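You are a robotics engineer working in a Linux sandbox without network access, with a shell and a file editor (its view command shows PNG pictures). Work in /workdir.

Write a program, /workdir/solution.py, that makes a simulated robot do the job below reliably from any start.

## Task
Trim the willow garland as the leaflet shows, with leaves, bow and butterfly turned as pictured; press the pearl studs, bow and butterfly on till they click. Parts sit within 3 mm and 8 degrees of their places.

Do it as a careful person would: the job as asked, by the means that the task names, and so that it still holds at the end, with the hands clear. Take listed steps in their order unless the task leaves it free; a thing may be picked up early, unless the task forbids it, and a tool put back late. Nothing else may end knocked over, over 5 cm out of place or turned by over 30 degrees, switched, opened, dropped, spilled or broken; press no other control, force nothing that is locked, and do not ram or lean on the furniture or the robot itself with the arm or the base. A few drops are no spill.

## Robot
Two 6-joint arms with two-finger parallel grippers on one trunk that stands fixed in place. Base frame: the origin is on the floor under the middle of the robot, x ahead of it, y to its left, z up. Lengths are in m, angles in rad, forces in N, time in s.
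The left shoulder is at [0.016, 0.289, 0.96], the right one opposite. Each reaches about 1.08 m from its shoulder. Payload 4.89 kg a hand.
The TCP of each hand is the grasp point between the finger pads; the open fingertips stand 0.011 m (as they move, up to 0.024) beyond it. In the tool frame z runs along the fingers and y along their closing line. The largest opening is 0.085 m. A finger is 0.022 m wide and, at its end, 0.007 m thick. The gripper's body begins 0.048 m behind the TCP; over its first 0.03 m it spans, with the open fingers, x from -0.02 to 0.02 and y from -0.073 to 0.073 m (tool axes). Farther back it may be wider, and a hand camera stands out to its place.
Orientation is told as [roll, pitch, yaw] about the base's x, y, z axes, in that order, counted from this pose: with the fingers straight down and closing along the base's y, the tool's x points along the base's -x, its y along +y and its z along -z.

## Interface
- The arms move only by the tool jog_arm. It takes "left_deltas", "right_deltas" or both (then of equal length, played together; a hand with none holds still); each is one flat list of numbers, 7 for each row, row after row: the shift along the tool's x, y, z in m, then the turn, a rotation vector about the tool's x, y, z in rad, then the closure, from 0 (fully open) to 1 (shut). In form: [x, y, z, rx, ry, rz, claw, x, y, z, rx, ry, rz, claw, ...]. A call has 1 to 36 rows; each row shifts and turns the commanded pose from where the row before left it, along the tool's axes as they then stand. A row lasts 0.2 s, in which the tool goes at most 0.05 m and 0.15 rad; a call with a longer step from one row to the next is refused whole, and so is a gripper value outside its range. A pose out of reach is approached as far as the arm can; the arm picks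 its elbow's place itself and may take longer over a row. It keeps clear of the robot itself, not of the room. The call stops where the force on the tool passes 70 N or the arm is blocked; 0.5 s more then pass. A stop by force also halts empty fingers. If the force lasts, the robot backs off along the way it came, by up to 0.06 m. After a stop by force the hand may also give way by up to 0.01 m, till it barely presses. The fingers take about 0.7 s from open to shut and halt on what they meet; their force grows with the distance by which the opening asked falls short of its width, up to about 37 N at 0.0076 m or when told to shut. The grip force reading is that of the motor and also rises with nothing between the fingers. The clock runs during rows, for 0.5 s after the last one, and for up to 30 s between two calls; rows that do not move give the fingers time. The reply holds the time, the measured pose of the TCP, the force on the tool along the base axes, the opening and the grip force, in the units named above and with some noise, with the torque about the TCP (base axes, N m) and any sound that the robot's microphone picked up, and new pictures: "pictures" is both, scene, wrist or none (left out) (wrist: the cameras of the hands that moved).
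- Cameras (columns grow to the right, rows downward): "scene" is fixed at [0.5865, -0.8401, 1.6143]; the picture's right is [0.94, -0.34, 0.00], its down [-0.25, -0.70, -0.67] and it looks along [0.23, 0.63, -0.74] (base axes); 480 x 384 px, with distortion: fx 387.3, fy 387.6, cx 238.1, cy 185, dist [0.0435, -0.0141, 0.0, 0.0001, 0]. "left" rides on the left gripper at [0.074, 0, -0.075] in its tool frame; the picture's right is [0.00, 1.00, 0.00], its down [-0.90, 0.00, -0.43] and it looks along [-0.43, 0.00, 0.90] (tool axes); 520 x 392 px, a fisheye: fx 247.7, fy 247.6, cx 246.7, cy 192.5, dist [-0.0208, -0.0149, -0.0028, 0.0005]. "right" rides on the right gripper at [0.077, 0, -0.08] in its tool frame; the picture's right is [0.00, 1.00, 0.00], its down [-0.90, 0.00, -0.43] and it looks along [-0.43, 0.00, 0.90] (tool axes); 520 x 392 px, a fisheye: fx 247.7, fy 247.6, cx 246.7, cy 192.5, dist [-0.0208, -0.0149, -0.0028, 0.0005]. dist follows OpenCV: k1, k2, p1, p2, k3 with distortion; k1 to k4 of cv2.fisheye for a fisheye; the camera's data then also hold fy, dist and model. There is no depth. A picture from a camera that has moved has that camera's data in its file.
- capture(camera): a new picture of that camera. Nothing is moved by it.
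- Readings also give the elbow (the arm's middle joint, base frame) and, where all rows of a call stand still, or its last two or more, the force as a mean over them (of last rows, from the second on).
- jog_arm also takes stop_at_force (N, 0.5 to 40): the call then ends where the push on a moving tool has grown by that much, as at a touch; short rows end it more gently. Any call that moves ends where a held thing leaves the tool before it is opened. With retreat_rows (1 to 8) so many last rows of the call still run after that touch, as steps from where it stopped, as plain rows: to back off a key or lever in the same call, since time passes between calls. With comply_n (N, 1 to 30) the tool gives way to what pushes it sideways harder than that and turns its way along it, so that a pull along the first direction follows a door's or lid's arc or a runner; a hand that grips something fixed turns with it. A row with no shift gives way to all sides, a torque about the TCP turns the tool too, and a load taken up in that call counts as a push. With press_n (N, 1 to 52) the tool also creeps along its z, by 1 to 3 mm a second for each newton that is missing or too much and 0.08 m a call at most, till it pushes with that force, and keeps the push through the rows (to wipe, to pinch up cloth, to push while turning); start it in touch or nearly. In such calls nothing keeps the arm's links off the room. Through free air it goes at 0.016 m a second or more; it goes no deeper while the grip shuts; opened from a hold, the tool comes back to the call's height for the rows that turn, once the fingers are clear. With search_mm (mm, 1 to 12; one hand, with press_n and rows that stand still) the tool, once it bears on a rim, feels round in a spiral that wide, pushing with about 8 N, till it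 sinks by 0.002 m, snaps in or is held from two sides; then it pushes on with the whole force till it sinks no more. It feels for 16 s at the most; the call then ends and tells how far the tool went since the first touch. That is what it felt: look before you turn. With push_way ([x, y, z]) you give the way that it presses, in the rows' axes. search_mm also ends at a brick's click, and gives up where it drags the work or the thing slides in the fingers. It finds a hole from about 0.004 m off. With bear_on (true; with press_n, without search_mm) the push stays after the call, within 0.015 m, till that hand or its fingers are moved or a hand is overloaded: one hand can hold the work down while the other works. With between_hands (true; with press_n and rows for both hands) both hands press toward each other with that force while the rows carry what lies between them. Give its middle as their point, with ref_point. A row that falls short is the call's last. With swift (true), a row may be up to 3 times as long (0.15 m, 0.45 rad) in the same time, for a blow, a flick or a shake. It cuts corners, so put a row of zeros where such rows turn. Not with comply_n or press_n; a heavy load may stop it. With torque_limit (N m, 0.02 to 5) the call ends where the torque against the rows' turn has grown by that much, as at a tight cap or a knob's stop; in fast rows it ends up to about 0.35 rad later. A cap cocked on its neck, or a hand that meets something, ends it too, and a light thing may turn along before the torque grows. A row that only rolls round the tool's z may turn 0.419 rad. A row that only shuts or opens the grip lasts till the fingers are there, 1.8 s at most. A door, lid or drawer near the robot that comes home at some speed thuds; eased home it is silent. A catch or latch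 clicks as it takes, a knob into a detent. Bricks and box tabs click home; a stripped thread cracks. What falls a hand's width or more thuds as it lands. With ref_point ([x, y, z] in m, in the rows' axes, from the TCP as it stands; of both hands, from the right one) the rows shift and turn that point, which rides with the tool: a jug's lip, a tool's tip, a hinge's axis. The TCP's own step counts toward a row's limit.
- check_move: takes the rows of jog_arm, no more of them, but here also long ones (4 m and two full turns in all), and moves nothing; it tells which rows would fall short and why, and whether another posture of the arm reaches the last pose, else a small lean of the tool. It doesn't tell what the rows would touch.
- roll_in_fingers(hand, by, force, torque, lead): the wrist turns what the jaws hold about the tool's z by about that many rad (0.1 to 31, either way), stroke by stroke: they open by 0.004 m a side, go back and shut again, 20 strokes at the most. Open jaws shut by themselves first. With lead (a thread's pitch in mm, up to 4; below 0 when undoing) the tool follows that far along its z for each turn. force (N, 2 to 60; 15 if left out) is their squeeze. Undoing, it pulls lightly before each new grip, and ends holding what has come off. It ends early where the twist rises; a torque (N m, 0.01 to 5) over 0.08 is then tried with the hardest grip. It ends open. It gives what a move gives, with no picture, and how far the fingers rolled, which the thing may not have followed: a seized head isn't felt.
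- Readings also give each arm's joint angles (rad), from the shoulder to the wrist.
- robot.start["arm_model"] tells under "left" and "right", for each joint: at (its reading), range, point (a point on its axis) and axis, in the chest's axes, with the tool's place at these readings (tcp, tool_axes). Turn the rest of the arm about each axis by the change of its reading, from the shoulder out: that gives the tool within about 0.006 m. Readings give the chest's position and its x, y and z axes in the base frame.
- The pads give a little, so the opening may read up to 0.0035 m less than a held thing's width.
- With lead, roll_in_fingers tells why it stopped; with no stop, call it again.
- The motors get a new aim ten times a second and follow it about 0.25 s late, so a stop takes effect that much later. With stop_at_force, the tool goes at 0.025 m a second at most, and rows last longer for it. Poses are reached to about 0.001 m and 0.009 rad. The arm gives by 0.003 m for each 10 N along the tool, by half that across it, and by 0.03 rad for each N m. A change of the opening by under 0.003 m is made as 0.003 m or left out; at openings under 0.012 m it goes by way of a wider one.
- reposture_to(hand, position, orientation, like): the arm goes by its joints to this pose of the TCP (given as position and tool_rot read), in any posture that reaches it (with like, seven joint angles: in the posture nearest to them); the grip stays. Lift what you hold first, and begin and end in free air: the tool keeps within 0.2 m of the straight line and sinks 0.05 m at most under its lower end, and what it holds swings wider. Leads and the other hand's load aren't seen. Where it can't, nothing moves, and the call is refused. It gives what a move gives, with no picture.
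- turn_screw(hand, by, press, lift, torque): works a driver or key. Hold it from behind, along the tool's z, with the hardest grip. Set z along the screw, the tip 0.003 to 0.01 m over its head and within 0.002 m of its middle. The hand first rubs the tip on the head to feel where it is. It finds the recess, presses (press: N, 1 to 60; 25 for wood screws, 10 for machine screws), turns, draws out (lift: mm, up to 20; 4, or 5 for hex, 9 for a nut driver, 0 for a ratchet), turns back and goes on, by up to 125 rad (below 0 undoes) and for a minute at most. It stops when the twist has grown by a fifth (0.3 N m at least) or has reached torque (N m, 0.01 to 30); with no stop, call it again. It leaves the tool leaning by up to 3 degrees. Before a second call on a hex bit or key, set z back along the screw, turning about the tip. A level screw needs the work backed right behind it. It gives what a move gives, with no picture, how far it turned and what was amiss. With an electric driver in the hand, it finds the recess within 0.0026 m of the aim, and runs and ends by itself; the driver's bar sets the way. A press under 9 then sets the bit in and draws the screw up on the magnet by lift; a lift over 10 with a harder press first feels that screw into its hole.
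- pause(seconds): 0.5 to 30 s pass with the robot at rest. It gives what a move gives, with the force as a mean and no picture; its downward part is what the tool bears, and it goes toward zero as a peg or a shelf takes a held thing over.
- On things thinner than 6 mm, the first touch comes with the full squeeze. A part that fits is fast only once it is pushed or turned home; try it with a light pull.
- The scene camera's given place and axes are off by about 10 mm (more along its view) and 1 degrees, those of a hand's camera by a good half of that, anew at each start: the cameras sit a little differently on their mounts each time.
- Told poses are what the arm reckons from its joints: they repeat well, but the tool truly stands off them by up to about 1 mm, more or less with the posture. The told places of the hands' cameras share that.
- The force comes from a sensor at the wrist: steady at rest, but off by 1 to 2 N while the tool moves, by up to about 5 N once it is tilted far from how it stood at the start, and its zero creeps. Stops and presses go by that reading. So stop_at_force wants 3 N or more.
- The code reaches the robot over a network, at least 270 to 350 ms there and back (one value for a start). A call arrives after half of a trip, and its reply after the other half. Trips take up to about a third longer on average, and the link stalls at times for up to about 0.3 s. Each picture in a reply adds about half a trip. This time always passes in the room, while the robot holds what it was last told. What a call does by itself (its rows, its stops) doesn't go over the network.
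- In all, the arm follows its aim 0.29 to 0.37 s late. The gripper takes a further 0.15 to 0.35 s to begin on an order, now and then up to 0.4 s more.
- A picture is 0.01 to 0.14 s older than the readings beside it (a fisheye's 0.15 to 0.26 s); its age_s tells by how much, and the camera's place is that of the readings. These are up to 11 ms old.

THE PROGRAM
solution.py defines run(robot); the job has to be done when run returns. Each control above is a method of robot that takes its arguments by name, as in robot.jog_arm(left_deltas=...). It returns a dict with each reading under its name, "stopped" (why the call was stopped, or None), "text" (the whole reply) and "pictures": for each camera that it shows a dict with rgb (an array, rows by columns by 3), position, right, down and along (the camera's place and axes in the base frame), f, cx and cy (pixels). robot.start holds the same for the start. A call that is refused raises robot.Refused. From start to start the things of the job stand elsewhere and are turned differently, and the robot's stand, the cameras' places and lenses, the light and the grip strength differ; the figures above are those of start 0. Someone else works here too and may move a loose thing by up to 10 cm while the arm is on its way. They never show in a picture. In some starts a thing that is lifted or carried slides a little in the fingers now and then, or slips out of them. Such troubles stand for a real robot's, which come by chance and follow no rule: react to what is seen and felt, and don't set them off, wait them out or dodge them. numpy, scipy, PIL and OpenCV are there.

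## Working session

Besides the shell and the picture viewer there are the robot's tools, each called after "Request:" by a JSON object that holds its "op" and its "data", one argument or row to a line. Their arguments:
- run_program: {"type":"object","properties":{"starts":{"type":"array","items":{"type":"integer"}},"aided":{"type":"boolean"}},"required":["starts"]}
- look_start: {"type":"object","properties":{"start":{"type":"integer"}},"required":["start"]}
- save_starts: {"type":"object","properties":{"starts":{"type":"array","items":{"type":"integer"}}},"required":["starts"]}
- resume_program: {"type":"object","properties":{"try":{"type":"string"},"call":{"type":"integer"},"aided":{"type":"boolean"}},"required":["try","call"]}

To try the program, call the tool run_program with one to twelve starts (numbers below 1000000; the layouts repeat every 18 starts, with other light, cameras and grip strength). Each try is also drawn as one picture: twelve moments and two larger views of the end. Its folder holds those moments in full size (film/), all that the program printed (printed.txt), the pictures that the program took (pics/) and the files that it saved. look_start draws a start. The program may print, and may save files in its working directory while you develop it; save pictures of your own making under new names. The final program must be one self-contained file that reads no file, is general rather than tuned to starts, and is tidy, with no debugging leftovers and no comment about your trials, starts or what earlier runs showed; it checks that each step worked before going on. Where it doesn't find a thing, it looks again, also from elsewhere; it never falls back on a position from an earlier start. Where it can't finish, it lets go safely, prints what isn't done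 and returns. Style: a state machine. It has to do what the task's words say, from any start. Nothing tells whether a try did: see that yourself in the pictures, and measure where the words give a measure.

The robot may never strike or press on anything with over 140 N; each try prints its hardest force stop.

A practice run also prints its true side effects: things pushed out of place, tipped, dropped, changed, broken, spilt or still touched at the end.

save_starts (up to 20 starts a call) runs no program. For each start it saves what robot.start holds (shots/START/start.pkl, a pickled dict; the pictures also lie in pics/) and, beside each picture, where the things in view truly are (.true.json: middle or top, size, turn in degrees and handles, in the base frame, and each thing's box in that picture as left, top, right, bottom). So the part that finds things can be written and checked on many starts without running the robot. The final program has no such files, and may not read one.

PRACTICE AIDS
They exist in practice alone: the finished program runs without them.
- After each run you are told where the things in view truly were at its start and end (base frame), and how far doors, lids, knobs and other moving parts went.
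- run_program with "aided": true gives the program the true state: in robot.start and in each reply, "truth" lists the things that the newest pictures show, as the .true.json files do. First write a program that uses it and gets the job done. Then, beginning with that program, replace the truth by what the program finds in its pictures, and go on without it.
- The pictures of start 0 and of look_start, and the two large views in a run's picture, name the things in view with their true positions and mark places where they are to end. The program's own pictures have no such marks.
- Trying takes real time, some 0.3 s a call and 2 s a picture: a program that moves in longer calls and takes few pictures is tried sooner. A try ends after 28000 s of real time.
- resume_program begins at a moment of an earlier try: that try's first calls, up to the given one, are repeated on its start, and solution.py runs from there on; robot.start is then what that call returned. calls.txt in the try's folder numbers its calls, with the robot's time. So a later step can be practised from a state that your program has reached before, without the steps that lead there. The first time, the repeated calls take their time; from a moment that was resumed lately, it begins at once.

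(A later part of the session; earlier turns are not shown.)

View /workdir/v/a.png

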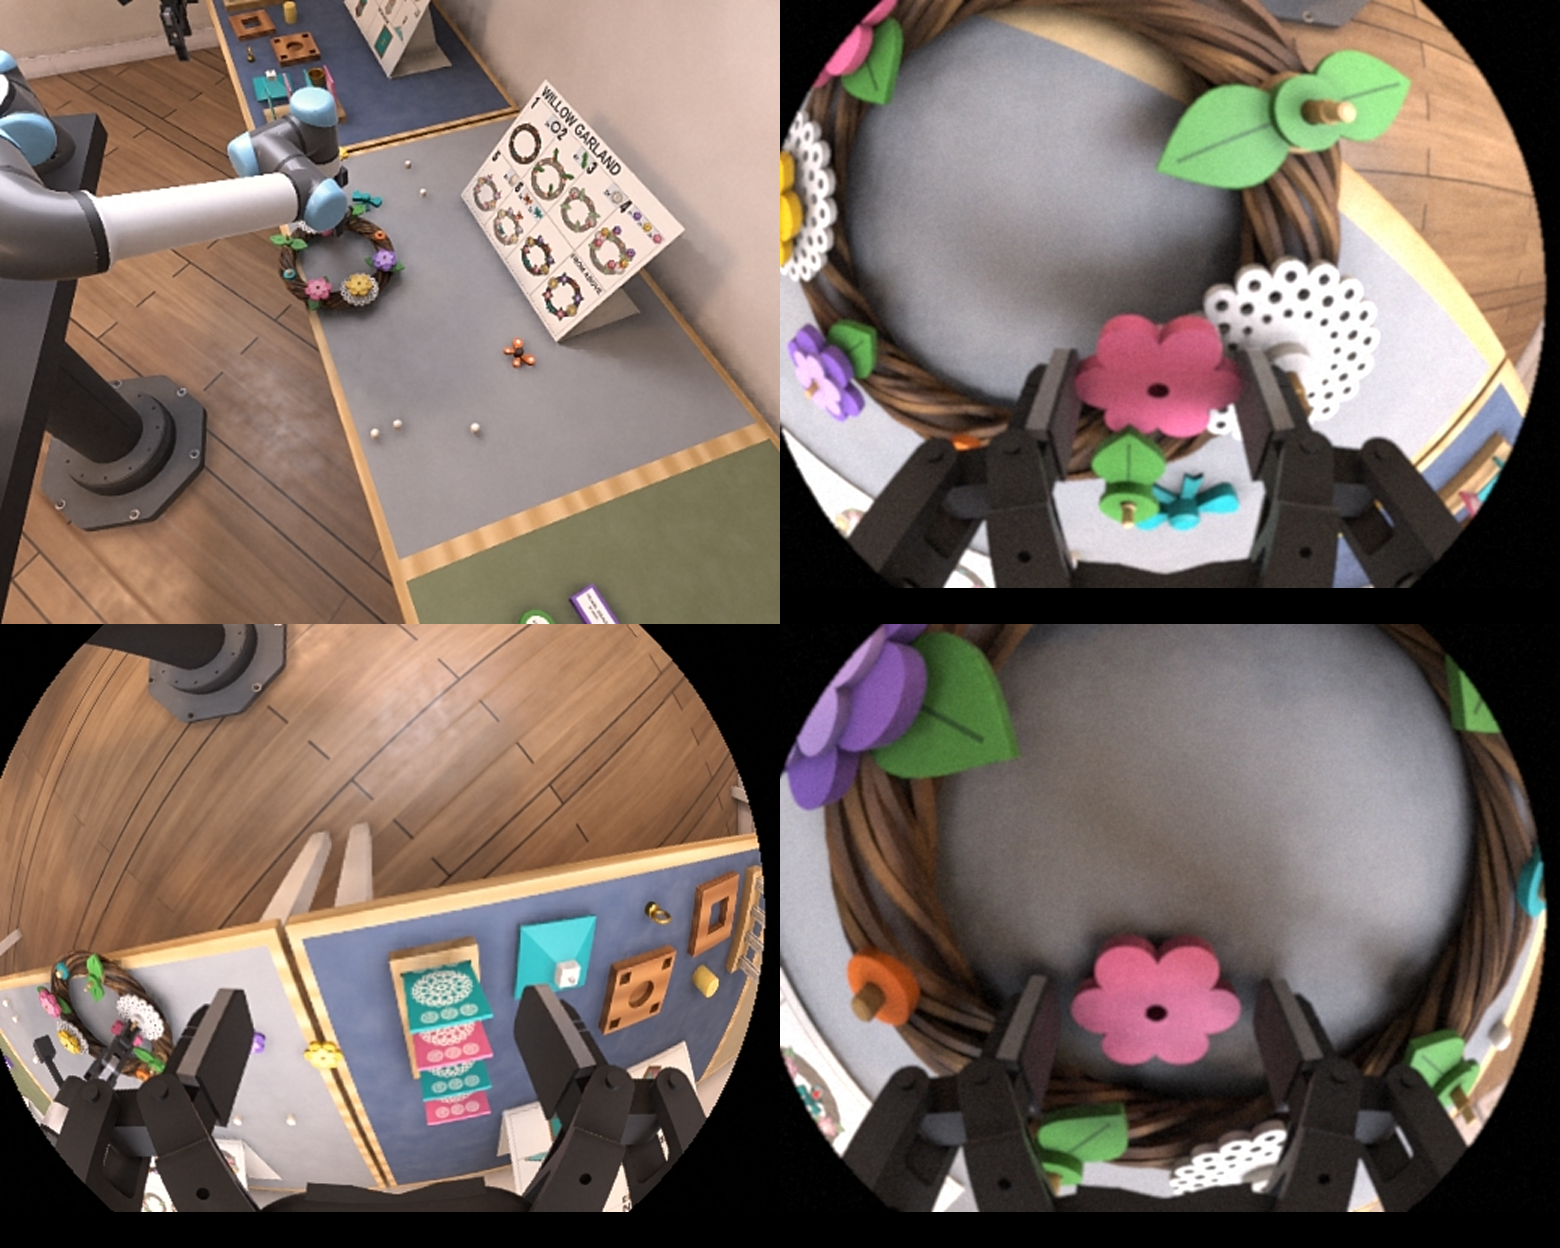

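```bash
cd /workdir; python dev/fin2.py a $(ls -d runs/028_start* | grep -v 2027 | head -6); python dev/fin2.py b $(ls -d runs/028_start* | grep -v 2027 | tail -5)
```

```text
028_start2026 True butterfly 0.74 0.2mm +2.3deg bow 0.89 0.5mm -2.4deg leaves +0.6 +0.4 +0.8 -0.7
028_start2028 True butterfly 0.66 0.5mm +0.1deg bow 0.91 0.2mm -0.8deg leaves +0.3 +0.6 +0.6 +0.3
028_start2029 True butterfly 0.64 0.3mm -1.0deg bow 0.92 0.4mm +0.2deg leaves +0.0 +0.3 -0.2 +0.2
028_start2030 True butterfly 0.69 0.1mm +0.5deg bow 0.91 0.2mm -0.5deg leaves -0.8 +0.4 +0.4 +0.1
028_start2031 True butterfly 0.61 0.5mm +0.2deg bow 0.89 0.7mm -0.3deg leaves +0.2 -0.1 +0.1 -0.7
028_start2032 True butterfly 0.71 0.2mm -1.7deg bow 0.89 0.6mm -0.3deg leaves +3.0 -1.5 +0.1 -0.9
028_start2033 True butterfly 0.59 0.2mm +0.6deg bow 0.91 0.3mm -0.6deg leaves +0.2 +0.3 -0.7 -0.3
028_start2034 True butterfly 0.60 0.3mm -0.1deg bow 0.89 0.2mm -0.1deg leaves -0.7 +0.3 +0.1 +0.1
028_start2035 True butterfly 0.61 0.4mm -0.2deg bow 0.88 0.3mm -0.6deg leaves +2.2 +0.8 -0.6 -0.0
028_start2036 True butterfly 0.68 0.2mm -0.2deg bow 0.89 0.3mm -0.0deg leaves +0.6 +0.2 +0.5 +0.1
028_start2037 True butterfly 0.60 0.5mm +0.1deg bow 0.87 0.3mm -0.8deg leaves +0.1 +0.1 -0.1 -0.8
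```

```bash
cd /workdir; cat src/e_see.py
```

```text
# ---------------------------------------------------------------- the ring

RING_RADIUS, WILLOW_RADIUS, SEAT_HEIGHT = 0.1048, 0.018, 0.034


def seat_on(ring, seat):
    """A seat's frame: on top of its disc, with x pointing out from the ring's middle."""
    angle = seat * math.pi / 4
    return ring @ Pose.flat(RING_RADIUS * heading(angle), angle)


@functools.cache
def seat_model(seat, stack):
    """What shows best of a seat with these parts on it, in the seat's frame."""
    if not stack:
        return {0: ORANGE_SEAT, 4: TEAL_SEAT}.get(seat, PEG)
    layers, colours, base = [], {"ground": WILLOW}, 0.0
    for kind in stack:
        if kind is not PEARL:
            layers, colours = [], {"ground": WILLOW}
        for layer in kind.model.layers:
            names = [face and kind.name + face for face in (layer.top, layer.side)]
            layers.append(Layer(layer.outline, base + layer.low, base + layer.high, *names))
        colours.update({kind.name + face: kind.model.colours[face] for face in kind.model.faces[1:]})
        base += kind.model.height / MM
    if not stack[-1].snaps:
        layers += [dataclasses.replace(layer, low=max(layer.low, base)) for layer in PEG.layers[1:]]
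        colours.update({face: PEG.colours[face] for face in ("shaft", "tip")})
    return Model(*layers, **colours)


def bodies_of(things):
    """Convex bodies that enclose some things (pose, model)."""
    return [pose.place(layer.corners) for pose, model in things for layer in model.layers]


def blob_middles(evidence):
    mask = cv2.morphologyEx((evidence > 0.5).astype(np.uint8), cv2.MORPH_OPEN, np.ones((3, 3), np.uint8))
    _, _, stats, middles = cv2.connectedComponentsWithStats(mask)
    return middles[1:][stats[1:, cv2.CC_STAT_AREA] > 25]


class Garland:
    """The ring and the parts that are on it."""

    def __init__(self):
        self.pose = self.home = None
        self.stacks = [()] * 8

    @property
    def table(self):
        return self.pose.p[2] - SEAT_HEIGHT

    def distance(self, points):
        """How far points are from the willow, seen from above."""
        return np.abs(np.linalg.norm((points - self.pose.p)[..., :2], axis=-1) - RING_RADIUS) - WILLOW_RADIUS

    def things(self, stacks, but=None):
        """The poses and models of the seats and of some stacks of parts on them."""
        for seat, stack in enumerate(stacks):
            pose = seat_on(self.pose, seat)
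            if seat != but:
                yield pose, seat_model(seat, ())
                for kind in stack:
                    yield pose, kind.model
                    pose = pose.shifted(UP * kind.model.height)

    def place_for(self, kind, seat):
        """Where a part of a kind belongs on a seat: on top of those that go there before it."""
        below = stacks_after(step_of(kind) - 1)[seat]
        return seat_on(self.pose, seat).shifted(UP * sum(under.model.height for under in below))

    def lacking(self):
        """The seats and kinds of the parts that are not on it yet."""
        return [(seat, kind) for parts in STEPS for seat, kind in parts.items() if kind not in self.stacks[seat]]

    def over(self, kind, seat):
        """The poses and models of the parts that lie over the one of a kind on a seat."""
        return [(self.place_for(upper, seat), upper.model) for upper in self.stacks[seat]
                if step_of(upper) > step_of(kind)]

    def bears(self, part, seat):
        """Whether a part is on a seat's peg."""
        offset = part.pose.p - self.place_for(part.kind, seat).p
        return length(offset[:2]) < 4 * MM and offset[2] > -5 * MM and part.pose.lean < 0.35

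    def room(self, part, shift=0.0):
        """How much room the ring and what is on it leave a part, seen from above, if the ring were shifted."""
        point = part.pose.p - shift
        gaps = [length((point - pose.p)[:2]) - model.radius for pose, model in self.things(self.stacks)]
        return min(self.distance(point), *gaps) - part.kind.model.radius

    def hidden_in(self, view):
        """The view with the willow and all that is on it hidden, for looking at what lies lower."""
        section = WILLOW_RADIUS * np.array([[math.cos(k * math.pi / 4), 0, math.sin(k * math.pi / 4) - 1]
                                            for k in range(8)])
        bodies = [np.concatenate([seat_on(self.pose, end / 2).place(section) for end in (k, k + 1)])
                  for k in range(16)]
        return view.without(bodies + bodies_of(self.things(self.stacks)), 0)

    def in_sight(self, view, ring):
        """The seats that a view has clear before it."""
        seats = []
        for seat, stack in enumerate(self.stacks):
            pose = seat_on(ring, seat)
            core = pose.place([[x, y, z] for x in (-0.009, 0.009) for y in (-0.009, 0.009)
                               for z in (0.0, seat_model(seat, stack).height)])
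            if view.shows(core, 4).all() and unit(view.camera.p - pose.p)[2] > 0.5:
                seats.append(seat)
        return seats

    def sightings(self, view, ring, reach, exact=True):
        """The pixels of the seats that show in a view near where they should, by seat."""
        found = {}
        for seat in self.in_sight(view, ring):
            stack = self.stacks[seat]
            model, pose = seat_model(seat, stack), seat_on(ring, seat)
            likeness, pose = seek(view, model, pose, reach)
            if likeness < 0.33:
                continue
            if exact:
                twists = across_sight(view, pose.p) + ([AXES[5]] if stack else [])
                pose, _ = fit([view], model, pose, twists, blurs=(1.0, 0.0))
            found[seat] = view.project(pose.p)
        return found

    def discover(self, view):
        """The ring's pose from a view of its orange and teal seats, or None."""
        best, most = None, 4
        for orange, teal in itertools.product(*[blob_middles(view.tinted(tint) * ~view.hidden)
                                                for tint in (vivid_orange, TEAL)]):
            ends = view.meet([orange, teal], view.camera.p[2] - 1.0) - view.camera.p
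            drop = 2 * RING_RADIUS / max(length(ends[0] - ends[1]), 1e-6)
            ring = Pose.flat(view.camera.p + drop * ends.mean(axis=0), math.atan2(*(ends[0] - ends[1])[1::-1]))
            expected, slack = (self.pose.p[2], 0.035) if self.pose else (view.camera.p[2] - 0.3, 0.17)
            if abs(ring.p[2] - expected) > slack:
                continue
            found = self.sightings(view, ring, 12, exact=False)
            ring, agreed = self.matched(view, ring, found, 2.5, axes=(0, 1, 2, 5))
            if len(agreed) > most:
                best, most = ring, len(agreed)
        return best

    @staticmethod
    def matched(view, ring, found, tolerance, favourite=None, axes=(0, 1, 5)):
        """The ring shifted and turned to fit the sightings, and the seats that agree with it."""
        if len(found) < 2:
            return ring, []
        seats = list(found)
        weights = np.array([[2.0 if seat == favourite else 1.0] for seat in seats])

        def moved(x):
            return ring.moved(x @ np.eye(6)[list(axes)])

        def misses(x):
            return view.project([seat_on(moved(x), seat).p for seat in seats]) - [found[seat] for seat in seats]

        x = np.zeros(len(axes))
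        for scale in (3.0, 0.7):
            x = least_squares(lambda x: (weights * misses(x)).ravel(), x, loss="cauchy", f_scale=scale,
                              x_scale=MM).x
        return moved(x), [seat for seat, miss in zip(seats, misses(x)) if length(miss) < tolerance]

    def follow(self, view, favourite=None, without=None):
        """Measures the ring anew near where it was; tells whether the view showed it."""
        for reach in (12, 32, 60):
            found = self.sightings(view, self.pose, reach)
            found.pop(without, None)
            ring, agreed = self.matched(view, self.pose, found, 1.6, favourite)
            fewest = 2 if length(ring.p - self.pose.p) < 4 * MM else 3
            if len(agreed) >= max(fewest, 0.6 * len(found)):
                self.pose = ring
                return True
        return False


def adjusted(views, sightings, mount, ring):
    """The camera's mount and the ring's pose that best explain the seats' pixels, and the misses left."""
    pixels = np.array([pixel for found in sightings for pixel in found.values()])

    def unpack(x):
        return Pose(x[:3], turn(x[3:6])), ring.moved(np.array([*x[6:9], 0, 0, x[9]]))

    def misses(x):
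        new_mount, new_ring = unpack(x)
        seats = np.array([seat_on(new_ring, seat).p for seat in range(8)])
        return np.concatenate([view.lens.project((view.told @ new_mount).local(seats[list(found)]))
                               for view, found in zip(views, sightings)]) - pixels

    x = np.r_[mount.p, turn_vector(mount.R), np.zeros(4)]
    for scale in (4.0, 0.5):
        x = least_squares(lambda x: np.r_[misses(x).ravel(), 10 * x[:6]], x, loss="cauchy", f_scale=scale,
                          x_scale=MM).x
    return *unpack(x), np.linalg.norm(misses(x), axis=1)


def calibrated(garland, views):
    """A hand camera's true mount and the ring's pose from views all round it; None if they disagree."""
    mount, ring, sightings = Pose.flat([0, 0, 0]), garland.pose, []
    for view in views:
        view.camera = view.told
        start = garland.discover(view)
        sightings.append(garland.sightings(view, start, 5, exact=False) if start else {})
    for reach in (20, 8, 4, None):
        if sum(map(len, sightings)) < 5:
            return None
        mount, ring, misses = adjusted(views, sightings, mount, ring)
        for view in views:
            view.camera = view.told @ mount
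        if reach:
            sightings = [garland.sightings(view, ring, reach, exact=reach < 5) for view in views]
    enough = sum(len(found) >= 3 for found in sightings) >= 4
    return (mount, ring) if enough and np.percentile(misses, 80) < 1.0 else None


# ---------------------------------------------------------------- loose parts

@dataclass(eq=False)
class Part:
    kind: Kind
    pose: Pose
    likeness: float = 1.0
    shifted: bool = False      # the robot has put it where it is
    views: list = None         # for a stray, which does not stand upright on the table: the views of it

    @property
    def sort(self):
        """Its kind when it stands upright."""
        return self.kind.upright or self.kind

    def matches(self, other, slack=6 * MM):
        return self.kind is other.kind and length(self.pose.p - other.pose.p) < slack


class Plan:
    """A view redrawn from straight above, as if everything lay at one height."""
    STEP = 1.5 * MM

    def __init__(self, view, height):
        reach = 1.3 * (view.camera.p[2] - height)
        axis = np.arange(-reach, reach, self.STEP)
        x, y = np.meshgrid(view.camera.p[0] + axis, view.camera.p[1] + axis)
        self.points = np.dstack([x, y, np.full(x.shape, height)])
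        self.pixels = view.project(self.points).astype(np.float32)
        self.shown = view.shows(self.points, 3) & (np.hypot(*np.meshgrid(axis, axis)) < reach)

    def redraw(self, image):
        return cv2.remap(image, self.pixels, None, cv2.INTER_LINEAR, borderMode=cv2.BORDER_REPLICATE)

    def spots(self, evidence, radius):
        """The places where a patch of about that radius stands out."""
        evidence, size = self.redraw(evidence), round(2.2 * radius / self.STEP) | 1
        evidence = cv2.blur(evidence, (3, 3))
        evidence = cv2.morphologyEx(evidence, cv2.MORPH_TOPHAT, np.ones((size, size), np.uint8)) * self.shown
        evidence = cv2.blur(cv2.blur(np.minimum(evidence, 1), (size // 2 | 1,) * 2), (size // 2 | 1,) * 2)
        peaks = (evidence == cv2.dilate(evidence, np.ones((size, size), np.uint8))) & (evidence > 0.14)
        return self.points[peaks & self.shown]


def measured(views, kind, pose, axes=(0, 1, 5)):
    """The part with its pose fitted along some axes; its likeness is that of the poorest view."""
    axes = [axis for axis in axes if kind.period or axis != 5]
    pose, patches = fit(views, kind.model, pose, AXES[axes], blurs=(1.2, 0.0))
    return Part(kind, pose, min(patch.likeness(pose) for patch in patches))


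def yaws_of(kind):
    return np.radians(np.linspace(0, kind.period, max(kind.period // 10, 5) if kind.period else 1, endpoint=False))


def pixel_reach(view, point, slack):
    return math.ceil(slack * view.lens.focal[0] / length(point - view.camera.p))


def recognised(view, kind, near, slack, least=None):
    """The upright part that a view shows within slack of a pose, with the yaw nearest to the pose's; or None."""
    likeness, pose = max((seek(view, kind.model, Pose.flat(near.p, near.yaw + yaw), pixel_reach(view, near.p, slack))
                          for yaw in yaws_of(kind)), key=lambda found: found[0])
    if likeness < 0.45:
        return None
    part = measured([view], kind, pose)
    if kind.period:
        part.pose = Pose.flat(part.pose.p, near.yaw + wrap(part.pose.yaw - near.yaw, math.radians(kind.period)))
    clear = view.shows(part.pose.place(kind.model.hull * [0.6, 0.6, 1])).mean() > 0.85
    return part if clear and part.likeness > (least or kind.like_enough) else None


def in_hand(view, kind, tool, expected):
    """A held part, which may have slid along the pads or turned between them."""
    closing = tool.R[:, 1]
    along = unit(np.cross(closing, UP))
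    twists = [np.r_[SHIFT * way, 0, 0, 0] for way in (along, closing, UP)] + [np.r_[0, 0, 0, TURN * closing], AXES[5]]
    if kind is PEARL:
        patch = Patch(view, kind.model, expected, margin=20)
        poses = {slide: expected.shifted(along * slide * MM) for slide in np.arange(-28, 29) / 4}
        return max((Part(kind, pose, 0.1 + patch.outline_share(pose) - 0.02 * abs(slide))
                    for slide, pose in poses.items()), key=lambda part: part.likeness)
    best = None
    for pitch, spin in ((0.0, 0.0), (0.15, 0.0), (-0.15, 0.0), (0.0, 0.2), (0.0, -0.2)):
        start = expected.moved(np.r_[0, 0, 0, pitch * closing + spin * UP])
        pose, patches = fit([view], kind.model, seek(view, kind.model, start, 14)[1], twists,
                            slack=(50, 5, 20, 50, 50), blurs=(2.5, 1.2, 0.0))
        part = Part(kind, pose, patches[0].likeness(pose))
        if best is None or part.likeness > best.likeness:
            best = part
        as_expected = length(expected.twist_to(best.pose) * [1, 1, 0, 0.03, 0.03, 0]) < 1.2 * MM
        if best.likeness > (0.6 if as_expected else 0.9):
            break
    slid = np.abs(expected.twist_to(best.pose)[:5] / [2.2 * MM, 2.2 * MM, 2.2 * MM, 0.03, 0.03]).max() > 1
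    return best if slid else measured([view], kind, Pose.flat(expected.p, best.pose.yaw))


def covered(views, kind, seat, garland):
    """A part that lies under others on its seat, with its yaw measured by what sticks out."""
    place = garland.place_for(kind, seat)
    others = bodies_of([*garland.things(garland.stacks, seat), *garland.over(kind, seat)])
    views = [view.without(others, 1) for view in views]
    patches = [Patch(view, kind.model, place) for view in views]
    start = max((Pose.flat(place.p, place.yaw + wrap(yaw, math.radians(kind.period))) for yaw in yaws_of(kind)),
                key=lambda pose: sum(patch.likeness(pose) for patch in patches))
    return measured(views, kind, start, (5,))


def parts_in(view, kinds, garland):
    """The parts of some kinds that seem to stand on the table in a view."""
    plan, parts = Plan(view, garland.table + 6 * MM), []
    for kind, look in ((kind, look) for kind in kinds for look in kind.looks):
        for x, y, _ in plan.spots(view.tinted(look.model.tint), kind.model.radius):
            point = np.array([x, y, garland.table])
            if garland.distance(point) < -5 * MM:
                continue
            found = recognised(view, look, Pose.flat(point), 0.6 * kind.model.radius + 6 * MM)
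            part = found and dataclasses.replace(found, kind=kind)
            if part and garland.distance(part.pose.p) > 0 and not any(map(part.matches, parts)):
                parts.append(part)
    return parts


def standing(views, kinds, garland):
    """The upright parts on which two views agree, best first."""
    sightings, parts = [part for view in views for part in parts_in(view, kinds, garland)], []
    for part in sorted(sightings, key=lambda part: -part.likeness):
        twins = sorted(twin.likeness for twin in sightings if part.matches(twin))
        if len(twins) > 1 and not any(part.matches(other, 12 * MM) for other in parts):
            parts.append(Part(part.kind, part.pose, twins[-2]))
    return sorted(parts, key=lambda part: -part.likeness)


# ---------------------------------------------------------------- strays

def hints(views, kind, garland, known):
    """Where the views agree that something other than the known things (pose, model) has a kind's tint."""
    model, heights = kind.model, garland.table + np.arange(6, 76, 4) * MM
    others, rays = bodies_of((pose, thing) for pose, thing in known if thing is model), []
    for view in views:
        evidence = view.tinted(model.tint) * ~view.without(others, 1).hidden
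        for spot in Plan(view, heights[0]).spots(evidence, model.radius):
            rays.append((view, np.array([view.meet(view.project(spot), height) for height in heights])))
    crossings = []
    for (one, first), (other, second) in itertools.combinations(rays, 2):
        gaps = np.linalg.norm(first - second, axis=1)
        point = (first + second)[gaps.argmin()] / 2
        propped = point[2] < garland.table + 0.025 or garland.distance(point) < 0.035
        if one is not other and propped and gaps.min() < 2 * MM + 0.15 * model.radius:
            crossings.append(point)
    points = []
    for point in sorted(crossings, key=lambda point: -promise(views, kind, point)):
        if all(length((point - other)[:2]) > model.radius for other in points):
            points.append(point)
    return points


def promise(views, kind, point):
    """How well the tint round a point fills a disc of the part's size, and no more, over the best views."""
    rim = kind.model.radius * np.array([heading(k * math.pi / 12) for k in range(24)])
    fills = [0.0, 0.0]
    for view in views:
        points = point + np.multiply.outer([0.15, 0.35, 0.55, 0.75, 1.5], rim)
        if view.shows(points[:4]).all():
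            u, v = np.moveaxis(view.project(points).astype(np.float32), -1, 0)
            tint = cv2.remap(view.tinted(kind.model.tint), u, v, cv2.INTER_LINEAR).clip(0, 1)
            fills.append(tint[:4].mean() - 0.5 * tint[4].mean())
    return sum(sorted(fills)[-3:])


def crossing(views, points, weights):
    """The point nearest to the lines from the views' cameras through some points."""
    normal, target = 1e-3 * np.eye(3), 1e-3 * np.mean(points, axis=0)
    for view, point, weight in zip(views, points, weights):
        sight = unit(point - view.camera.p)
        across = weight * (np.eye(3) - np.outer(sight, sight))
        normal, target = normal + across, target + across @ point
    return np.linalg.solve(normal, target)


def lies(views, kind, middle, leans, slack):
    """Poses that a part may have near a point, each with its likeness over the views; best first."""
    rated = []
    for lean, yaw in itertools.product(leans, yaws_of(kind)):
        R = turn(lean) @ turn(UP * yaw)
        pose = Pose(middle - R[:, 2] * kind.model.height / 2, R)
        found = [seek(view, kind.model, pose, pixel_reach(view, middle, slack)) for view in views]
        scores = np.clip([likeness for likeness, _ in found], 0, 1)
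        rated.append((scores.mean(), Pose(crossing(views, [pose.p for _, pose in found], scores ** 4), R)))
    return sorted(rated, key=lambda entry: -entry[0])


def best_fit(views, kind, starts, axes):
    """The part that fits the views best, from some start poses; its likeness is the mean over the views."""
    twists, parts = AXES[[axis for axis in axes if kind.period or axis != 5]], []
    for start in starts:
        pose, patches = fit(views, kind.model, start, twists, blurs=(2.0, 1.0, 0.0))
        parts.append(Part(kind, pose, np.mean([patch.likeness(pose) for patch in patches])))
    return max(parts, key=lambda part: part.likeness)


def lying_at(views, kind, point, table):
    """A part of a kind near a point, flat on the table or else propped up anyhow; or None."""
    roughly = kind.looks[-1]
    level = lies(views, roughly, point, [np.zeros(3)], 0.6 * kind.model.radius + 3 * MM)
    if level[0][0] < 0.35:
        return None
    part = best_fit(views, kind, [pose.at_height(table) for _, pose in level[:2]], (0, 1, 5))
    if part.likeness < 0.93 and (kind.shows_in_shade or point[2] > table + WILLOW_RADIUS):
        leans = [lean * heading(k * math.pi / 3) for lean in (0.3, 0.65) for k in range(6)]
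        leaning = lies(views, roughly, level[0][1].p + UP * kind.model.height / 2, leans, 4 * MM)
        propped = best_fit(views, kind, [pose for _, pose in level[:1] + leaning[:2]], range(6))
        raised = propped.pose.lean > 0.06 or propped.pose.p[2] > table + 2 * MM
        if raised and propped.likeness > part.likeness + 0.04:
            part, propped.views = propped, views
    if kind.upright:
        part.views = views
    return part


def stray_at(views, kind, point, garland):
    """The part of a kind, upright or fallen, that best explains what the views show at a point; or None."""
    if point[2] < garland.table + WILLOW_RADIUS and garland.distance(point) > 0:
        views = map(garland.hidden_in, views)
    views = [view for view in views if view.shows(point, 12)]
    views = sorted(views, key=lambda view: length(view.camera.p - point))[:4]
    ways = (kind, *(fallen for fallen in FALLEN if fallen.upright is kind)) if len(views) > 1 else ()

    def merit(part):
        inner = [Patch(view, part.kind.model, part.pose).inner_likeness(part.pose) for view in views]
        return part.likeness + (0.5 * np.mean(inner) if kind.shows_in_shade else 0.0)

    best = max(filter(None, (lying_at(views, way, point, garland.table) for way in ways)), key=merit, default=None)
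    among_seats = best and garland.distance(best.pose.p) < 0.01
    return best if best and best.likeness > max(kind.like_enough - 0.05, 0.6 if among_seats else 0.0) else None


def sought(views, kind, garland, parts, count):
    """Up to count parts of a kind, however they lie, that are neither on the ring nor among the known parts."""
    known = [*garland.things(garland.stacks), *((part.pose, part.kind.model) for part in parts)]
    places, found = [pose.p for pose, model in known if model is kind.model], []
    for point in hints(views, kind, garland, known)[:count + 4]:
        part = stray_at(views, kind, point, garland)
        if part and all(length(part.pose.p - place) > 9 * MM for place in places):
            found.append(part)
            places.append(part.pose.p)
        if sum(part.likeness > kind.like_enough + 0.12 for part in found) >= count:
            break
    return found
```

```bash
cd /workdir; cat src/c_things.py; cat dev/scen2.py dev/scen4.py
```

```text
# ---------------------------------------------------------------- the kit (sizes in mm)

def flower_model(tint, edge, petal, wall, heart):
    return Model(Layer(Outline(disc(17), *rosette(6, 9, 17)), 0, 6.4, "petal", "edge"),
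                 Layer(Outline(disc(11.7), *rosette(6, 6.3, 11.7, 30)), 6.4, 10, "heart", "wall"),
                 Layer(3.2, 10, 10, "hole"), tint=tint, shades=dict(edge=1, petal=1, wall=1),
                 ground=MAT, edge=edge, petal=petal, wall=wall, heart=heart, hole=np.multiply(edge, 0.5))


def lying_pearl_model():
    """A pearl stud on its side, with its dome towards x."""
    def cut(depth, tip):
        profile = [(-10, 7.45), (1.3, 7.45), (3.4, 6.95), (5.5, 5.2), (7.2, 2.6)]
        half = [(x, math.sqrt(radius ** 2 - depth ** 2)) for x, radius in profile if radius > depth]
        return Outline(polygon(mirrored(half + [(tip, 0)])))

    return Model(Layer(cut(5.5, 5.2), 0.5, 4, "wall"), Layer(cut(1.5, 7.7), 4, 10.9, "dome", "wall"),
                 Layer(cut(5, 5.6), 10.9, 13.7, "dome"), Layer(cut(6.9, 3.5), 13.7, 14.9, "dome"),
                 tint=white_knobs, shades=dict(dome=1), ground=MAT, wall=(150, 145, 140), dome=(225, 220, 212))


def stub_model(radius, rim, top):
    return Model(Layer(12, -6.5, 0, "disc", "rim"), Layer(radius, 0, 8.3, "tip", "shaft"),
                 ground=WILLOW, rim=rim, disc=top, shaft=(136, 101, 62), tip=(205, 171, 126))


MAT, WILLOW = (140, 142, 147), (106, 90, 78)
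TEAL = hue_tint(182, 30, 0.3)
PEG = Model(Layer(12, -6.5, 0, "disc", "rim"), Layer(3, 0, 21.3, "tip", "shaft"),
            Layer(2.2, 21.3, 29, "tip", "shaft"),
            ground=WILLOW, rim=(111, 81, 50), disc=(192, 155, 110), shaft=(136, 101, 62), tip=(205, 171, 126))
ORANGE_SEAT = stub_model(3.9, (173, 84, 34), (229, 123, 58))
TEAL_SEAT = stub_model(5.0, (29, 97, 90), (50, 139, 138))

BLADE = polygon(mirrored([(0, 0), (5, 5.5), (10, 10.3), (14.5, 12.75), (19.5, 13.8), (25, 12.8), (31, 9.8),
                          (37, 5.2), (43, 0)]))
LEAF_MODEL = Model(Layer(Outline(lambda x, y: BLADE(abs(x), y)), 0, 4.6, "blade", "edge"),
                   Layer(10, 0, 10.8, "hub", "wall"), Layer(3.3, 10.8, 10.8, "hole"),
                   tint=hue_tint(115, 36, 0.22), shades=dict(edge=1, blade=1, wall=1, hub=1),
                   ground=MAT, edge=(40, 63, 34), blade=(92, 150, 81), wall=(48, 81, 40), hub=(98, 160, 88),
                   hole=(15, 37, 11))
FRILL_MODEL = Model(Layer(Outline(disc(32.5), *rosette(18, 5.5, 32.5)), 0, 3.7, "lace", "edge"),
                    Layer(Outline(*rosette(18, 1.92, 32.95), *rosette(18, 2.09, 26.96, 10),
                                  *rosette(18, 1.54, 20.46)), 3.7, 3.7, "eye"),
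                    Layer(10, 3.7, 10.6, "hub", "wall"), Layer(3.2, 10.6, 10.6, "eye"),
                    tint=eyelets, shades=dict(lace=0, eye=1, hub=0),
                    ground=MAT, edge=(98, 96, 96), lace=(215, 210, 207), eye=(55, 52, 49), wall=(141, 138, 136),
                    hub=(220, 213, 209))
PEARL_MODEL = Model(Layer(7.45, 0, 11.3, "dome", "wall"), Layer(6.95, 11.3, 14.2, "dome", "brow"),
                    Layer(4.64, 14.2, 16.5, "dome"), Layer(2.2, 16.5, 17.9, "dome"),
                    tint=white_knobs, shades=dict(dome=1),
                    ground=MAT, wall=(135, 130, 125), brow=(175, 170, 165), dome=(225, 220, 212))
BUTTERFLY_MODEL = Model(
    Layer(Outline(*wings((13.08, 19.97, 9.07), (-1.08, 6, 0), (3.89, 6, 0)),
                  *wings((-13.95, 14.91, 6.61), (-0.99, 6, 0), (-4.27, 5, 0))), 0.6, 7.6, "wing", "edge"),
    Layer(Outline(*wings((14.11, 20.93, 4.15)), *wings((-13.94, 14.91, 3.12))), 7.9, 7.9, "spot"),
    Layer(7.9, 0, 18.2, "body", "wall"), Layer(5.2, 18.2, 21, "body"),
    tint=vivid_orange, shades=dict(wing=1, spot=0, body=0),
    ground=MAT, edge=(91, 45, 23), wing=(212, 121, 69), spot=(241, 233, 229), wall=(45, 32, 28), body=(74, 64, 60))
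BOW_MODEL = Model(
    Layer(Outline(*[polygon(mirrored([(5, 3.3), (33.6, 5.58), (28.67, 0)]), way) for way in (28.4, -28.4)]),
          0, 4.45, "tail", "edge"),
    Layer(Outline(*wings((2.82, 8, 0), (-1.69, 8, 0), (4.21, 27.63, 5.99), (-7.18, 27.48, 7.25))),
          0, 10.4, "loop", "edge"),
    Layer(9.9, 0, 17, "knot", "wall"), Layer(7, 17, 20.1, "knot"),
    tint=TEAL, shades=dict(edge=1, tail=1, loop=1, wall=1, knot=1),
    ground=MAT, edge=(16, 54, 55), tail=(42, 103, 108), loop=(41, 131, 138), wall=(20, 70, 71), knot=(40, 125, 131))


@dataclass(eq=False)
class Hold:
    """A way for the pads to take a part (mm and degrees)."""
    width: float               # between the pads
    height: float              # of the fingertips over the part's base
    yaws: tuple = range(0, 360, 10)
    contact: float = 0.0       # how far beside the part's axis the pads have to bear
    steepest: float = 90.0     # the most that the hand may be tilted
    firm: bool = True          # whether it is good for putting the part on or righting it, or only for moving it
    offset: float = 0.0        # of the pads' middle along the part's x axis


@dataclass(eq=False)
class Kind:
    """A kind of part; it looks the same after each turn by its period (degrees; 0 if it is round)."""
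    name: str
    model: Model
    period: int
    holds: tuple
    like_enough: float = 0.72  # the likeness from which on a picture counts as showing it
    snaps: bool = False
    pointed: bool = False      # the leaflet prescribes how it is turned
    upright: object = None     # for a part that has fallen over: its kind when it stands
    topple: int = 0            # and the turn (degrees) after which it drops back on its base
    from_afar: Model = None    # how it is told where its detail is blurred or overexposed

    @property
    def looks(self):
        """The ways in which it may show in a picture."""
        return [self, dataclasses.replace(self, model=self.from_afar, like_enough=0.78)] if self.from_afar else [self]

    @property
    def shows_in_shade(self):
        return self.model.tint is not white_knobs


def flower(colour, tint, *colours):
    holds = (Hold(47.2, 1.2, range(0, 360, 60), 8.5, 10), Hold(52, 1.2, range(30, 360, 60), firm=False))
    return Kind(colour + " flower", flower_model(tint, *colours), 60, holds)


def upside_down(kind, hold):
    return Kind("overturned " + kind.name, kind.model.upside_down(), kind.period, (hold,), upright=kind, topple=108)


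LEAF = Kind("leaf pair", LEAF_MODEL, 180, (Hold(21, 1.2, range(0, 360, 180), 4), Hold(19, 5.6, firm=False)),
            pointed=True)
FRILL = Kind("lace frill", FRILL_MODEL, 20, (Hold(19, 4.7),), like_enough=0.6,
             from_afar=Model(*FRILL_MODEL.layers, tint=whiteness, shades=dict(lace=1, hub=1),
                             **FRILL_MODEL.colours))
PURPLE = flower("purple", hue_tint(264, 36, 0.14), (62, 46, 88), (115, 88, 165), (90, 72, 120), (172, 148, 212))
YELLOW = flower("yellow", hue_tint(54, 19, 0.34), (100, 76, 26), (220, 178, 54), (135, 105, 28), (250, 232, 132))
PINK = flower("pink", hue_tint(336, 30, 0.12), (108, 55, 72), (212, 115, 150), (158, 92, 116), (240, 182, 206))
PEARL = Kind("pearl stud", PEARL_MODEL, 0, (Hold(15, 3),), snaps=True)
BUTTERFLY = Kind("butterfly", BUTTERFLY_MODEL, 360, (Hold(16, 9),), like_enough=0.55, snaps=True, pointed=True)
BOW = Kind("bow", BOW_MODEL, 360, (Hold(20, 11.5),), snaps=True, pointed=True)
KINDS = (LEAF, FRILL, PURPLE, YELLOW, PINK, BUTTERFLY, BOW, PEARL)
FALLEN = (Kind("lying pearl stud", lying_pearl_model(), 360,
               (Hold(15, 1, (180,), 5), Hold(16.5, 1.5, range(0, 360, 15), firm=False)),
               upright=PEARL, topple=72),
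          upside_down(LEAF, Hold(21, 1.2, (0, 180), 4)), upside_down(FRILL, Hold(74.5, 1.2, range(10, 360, 20))),
          *(upside_down(kind, Hold(52, 1.2, range(30, 360, 60))) for kind in (PURPLE, YELLOW, PINK)))
SHUT_TIPS, WILLOW_HOLD = Hold(0, 0), Hold(40, -26, (90, 270))
LEAF_TIP_HOLDS = tuple(Hold(23.5, 0.8, (0, 180), steepest=8, firm=False, offset=offset) for offset in (40.5, -40.5))

# The leaflet's steps, as parts by seat. Seats count anticlockwise from the orange one, and
# each part ends with its x axis pointing out from the ring's middle.
STEPS = ({1: LEAF, 3: LEAF, 5: LEAF, 7: LEAF},
         {2: FRILL, 6: FRILL},
         {1: PURPLE, 2: YELLOW, 3: PINK, 5: PINK, 6: YELLOW, 7: PURPLE},
         {seat: PEARL for seat in (1, 2, 3, 5, 6, 7)},
         {0: BUTTERFLY, 4: BOW})


def stacks_after(step):
    return [tuple(parts[seat] for parts in STEPS[:step + 1] if seat in parts) for seat in range(8)]


def step_of(kind):
    return next(step for step, parts in enumerate(STEPS) if kind in parts.values())


import random
PLAN = None
def SCENARIO(j, state):
    """The whole job, with some parts let fall on the way; a part that cannot be recovered is written off."""
    global PLAN, RNG, NOW, COUNT
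    name = state.__name__
    if PLAN is None:
        RNG = random.Random(int(abs(j.arms[0].tool.p[0] * 1e5)) + int(j.arms[0].view.rgb.sum()) % 1000)
        PLAN = {RNG.randrange(0, 4), RNG.randrange(4, 8), RNG.randrange(8, 12), RNG.randrange(12, 15), RNG.randrange(15, 18), RNG.randrange(18, 20)}; NOW = None
    done = sum(map(len, j.garland.stacks))
    if name == "choose" and NOW and not j.missing() and not any(p.views for p in j.parts):
        say("@@ OK", NOW.name); NOW = None
    if name == "survey" and NOW and j.setbacks >= 5: j.trouble = "(cut short) " + j.trouble; name = "give_up"
    if name == "give_up" and NOW:
        say("@@ FAILED", NOW.name, j.trouble)
        if j.held: j.let_go()
        j.parts[:] = [p for p in j.parts if not p.views]
        for k, n in j.missing().items():
            for _ in range(n):
                NEEDED[k] -= 1; st = STEPS[step_of(k)]
                seat = next(s for s in st if st[s] is k and k not in j.garland.stacks[s])
                for later in STEPS[step_of(k):]:
                    q = later.pop(seat, None)
                    if q and later is not st:
                        NEEDED[q] -= 1; spare = [p for p in j.parts if p.kind is q]
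        j.setbacks = 0; NOW = None
        return j.choose
    if name == "carry" and done in PLAN and not NOW:
        PLAN.discard(done); arm = j.arm; NOW = j.task.part.kind
        rows = arm.rows(arm.route(j.lookout(), j.travel_height), 0.047); k = RNG.randrange(1, len(rows) + 1)
        say("@@ TEST", NOW.name, k, len(rows))
        rows = (rows + [[0.0] * 6] * 3)[:k + 3]
        claw = [1.0] * k + [1 - (arm.opening + 0.012) / FULLY_OPEN] * 3
        arm.note(arm.robot.jog_arm(**{arm.name + "_deltas": [float(x) for r, c in zip(rows, claw) for x in (*r, c)]})); arm.aim = arm.tool
        arm.grip(arm.opening + 0.012); arm.grip(0.0)
        return j.lost
    return j.step(state)


import random
PLAN = None
def SCENARIO(j, state):
    """The whole job, with some parts let fall on the way; a part that cannot be recovered is written off."""
    global PLAN, RNG, NOW, COUNT
    name = state.__name__
    if PLAN is None:
        RNG = random.Random(int(abs(j.arms[0].tool.p[0] * 1e5)) + int(j.arms[0].view.rgb.sum()) % 1000)
        PLAN = {RNG.randrange(0, 4), RNG.randrange(4, 6), RNG.randrange(6, 12), RNG.randrange(12, 18)}; NOW = None; COUNT = 0
    done = sum(map(len, j.garland.stacks))
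    if name == "choose" and NOW and not j.missing() and not any(p.views or p.sort is NOW and j.garland.room(p) < 0.02 for p in j.parts):
        say("@@ OK", NOW.name); NOW = None
    if name == "survey" and NOW and j.setbacks >= 9: j.trouble = "(cut short) " + j.trouble; name = "give_up"
    if name == "give_up" and NOW:
        say("@@ FAILED", NOW.name, j.trouble)
        if j.held: j.let_go()
        j.parts[:] = [p for p in j.parts if not p.views]
        for k, n in j.missing().items():
            for _ in range(n):
                NEEDED[k] -= 1; st = STEPS[step_of(k)]
                seat = next(s for s in st if st[s] is k and k not in j.garland.stacks[s])
                for later in STEPS[step_of(k):]:
                    q = later.pop(seat, None)
                    if q and later is not st:
                        NEEDED[q] -= 1; spare = [p for p in j.parts if p.kind is q]
        j.setbacks = 0; NOW = None
        return j.choose
    if name == "carry" and done in PLAN and not NOW:
        PLAN.discard(done); arm = j.arm; NOW = j.task.part.kind
        L = j.lookout(); g = j.garland
        for _ in range(50):
            r = RING_RADIUS + RNG.choice((-1, 1, 1)) * (0.012 + RNG.uniform(0, 0.7) * NOW.model.radius + RNG.uniform(0, 0.012))
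            P = Pose(np.r_[(g.pose.p + r * heading(RNG.uniform(0, 6.283)))[:2], L.p[2]], L.R)
            if arm.reaches(P): break
        try: j.go(P)
        except Halted: return j.lost
        rows = [[0.0] * 6]; k = 1
        say("@@ TEST", NOW.name, k, len(rows))
        rows = (rows + [[0.0] * 6] * 3)[:k + 3]
        claw = [1.0] * k + [1 - (arm.opening + 0.012) / FULLY_OPEN] * 3
        arm.note(arm.robot.jog_arm(**{arm.name + "_deltas": [float(x) for r, c in zip(rows, claw) for x in (*r, c)]})); arm.aim = arm.tool
        arm.grip(arm.opening + 0.012); arm.grip(0.0)
        return j.lost
    if name == "inspect" and not COUNT:
        COUNT = 1; g = j.garland
        for view in j.look_round(INSPECTION_VIEWS): g.follow(view)
        for seat in RNG.sample((1, 3, 5, 7), 2):
            if len(g.stacks[seat]) < 3: continue
            leaf = covered([view], LEAF, seat, g); t = j.planner.adjusting(leaf, seat)
            if not t: say("@@ NOTASK", seat); continue
            t.spin += RNG.choice((-1, 1)) * RNG.randrange(9, 32); say("@@ TURN", seat, t.spin, t.arm.name, t.hold.offset, t.yaw)
            j.take_on(t); j.align()
    return j.step(state)
```

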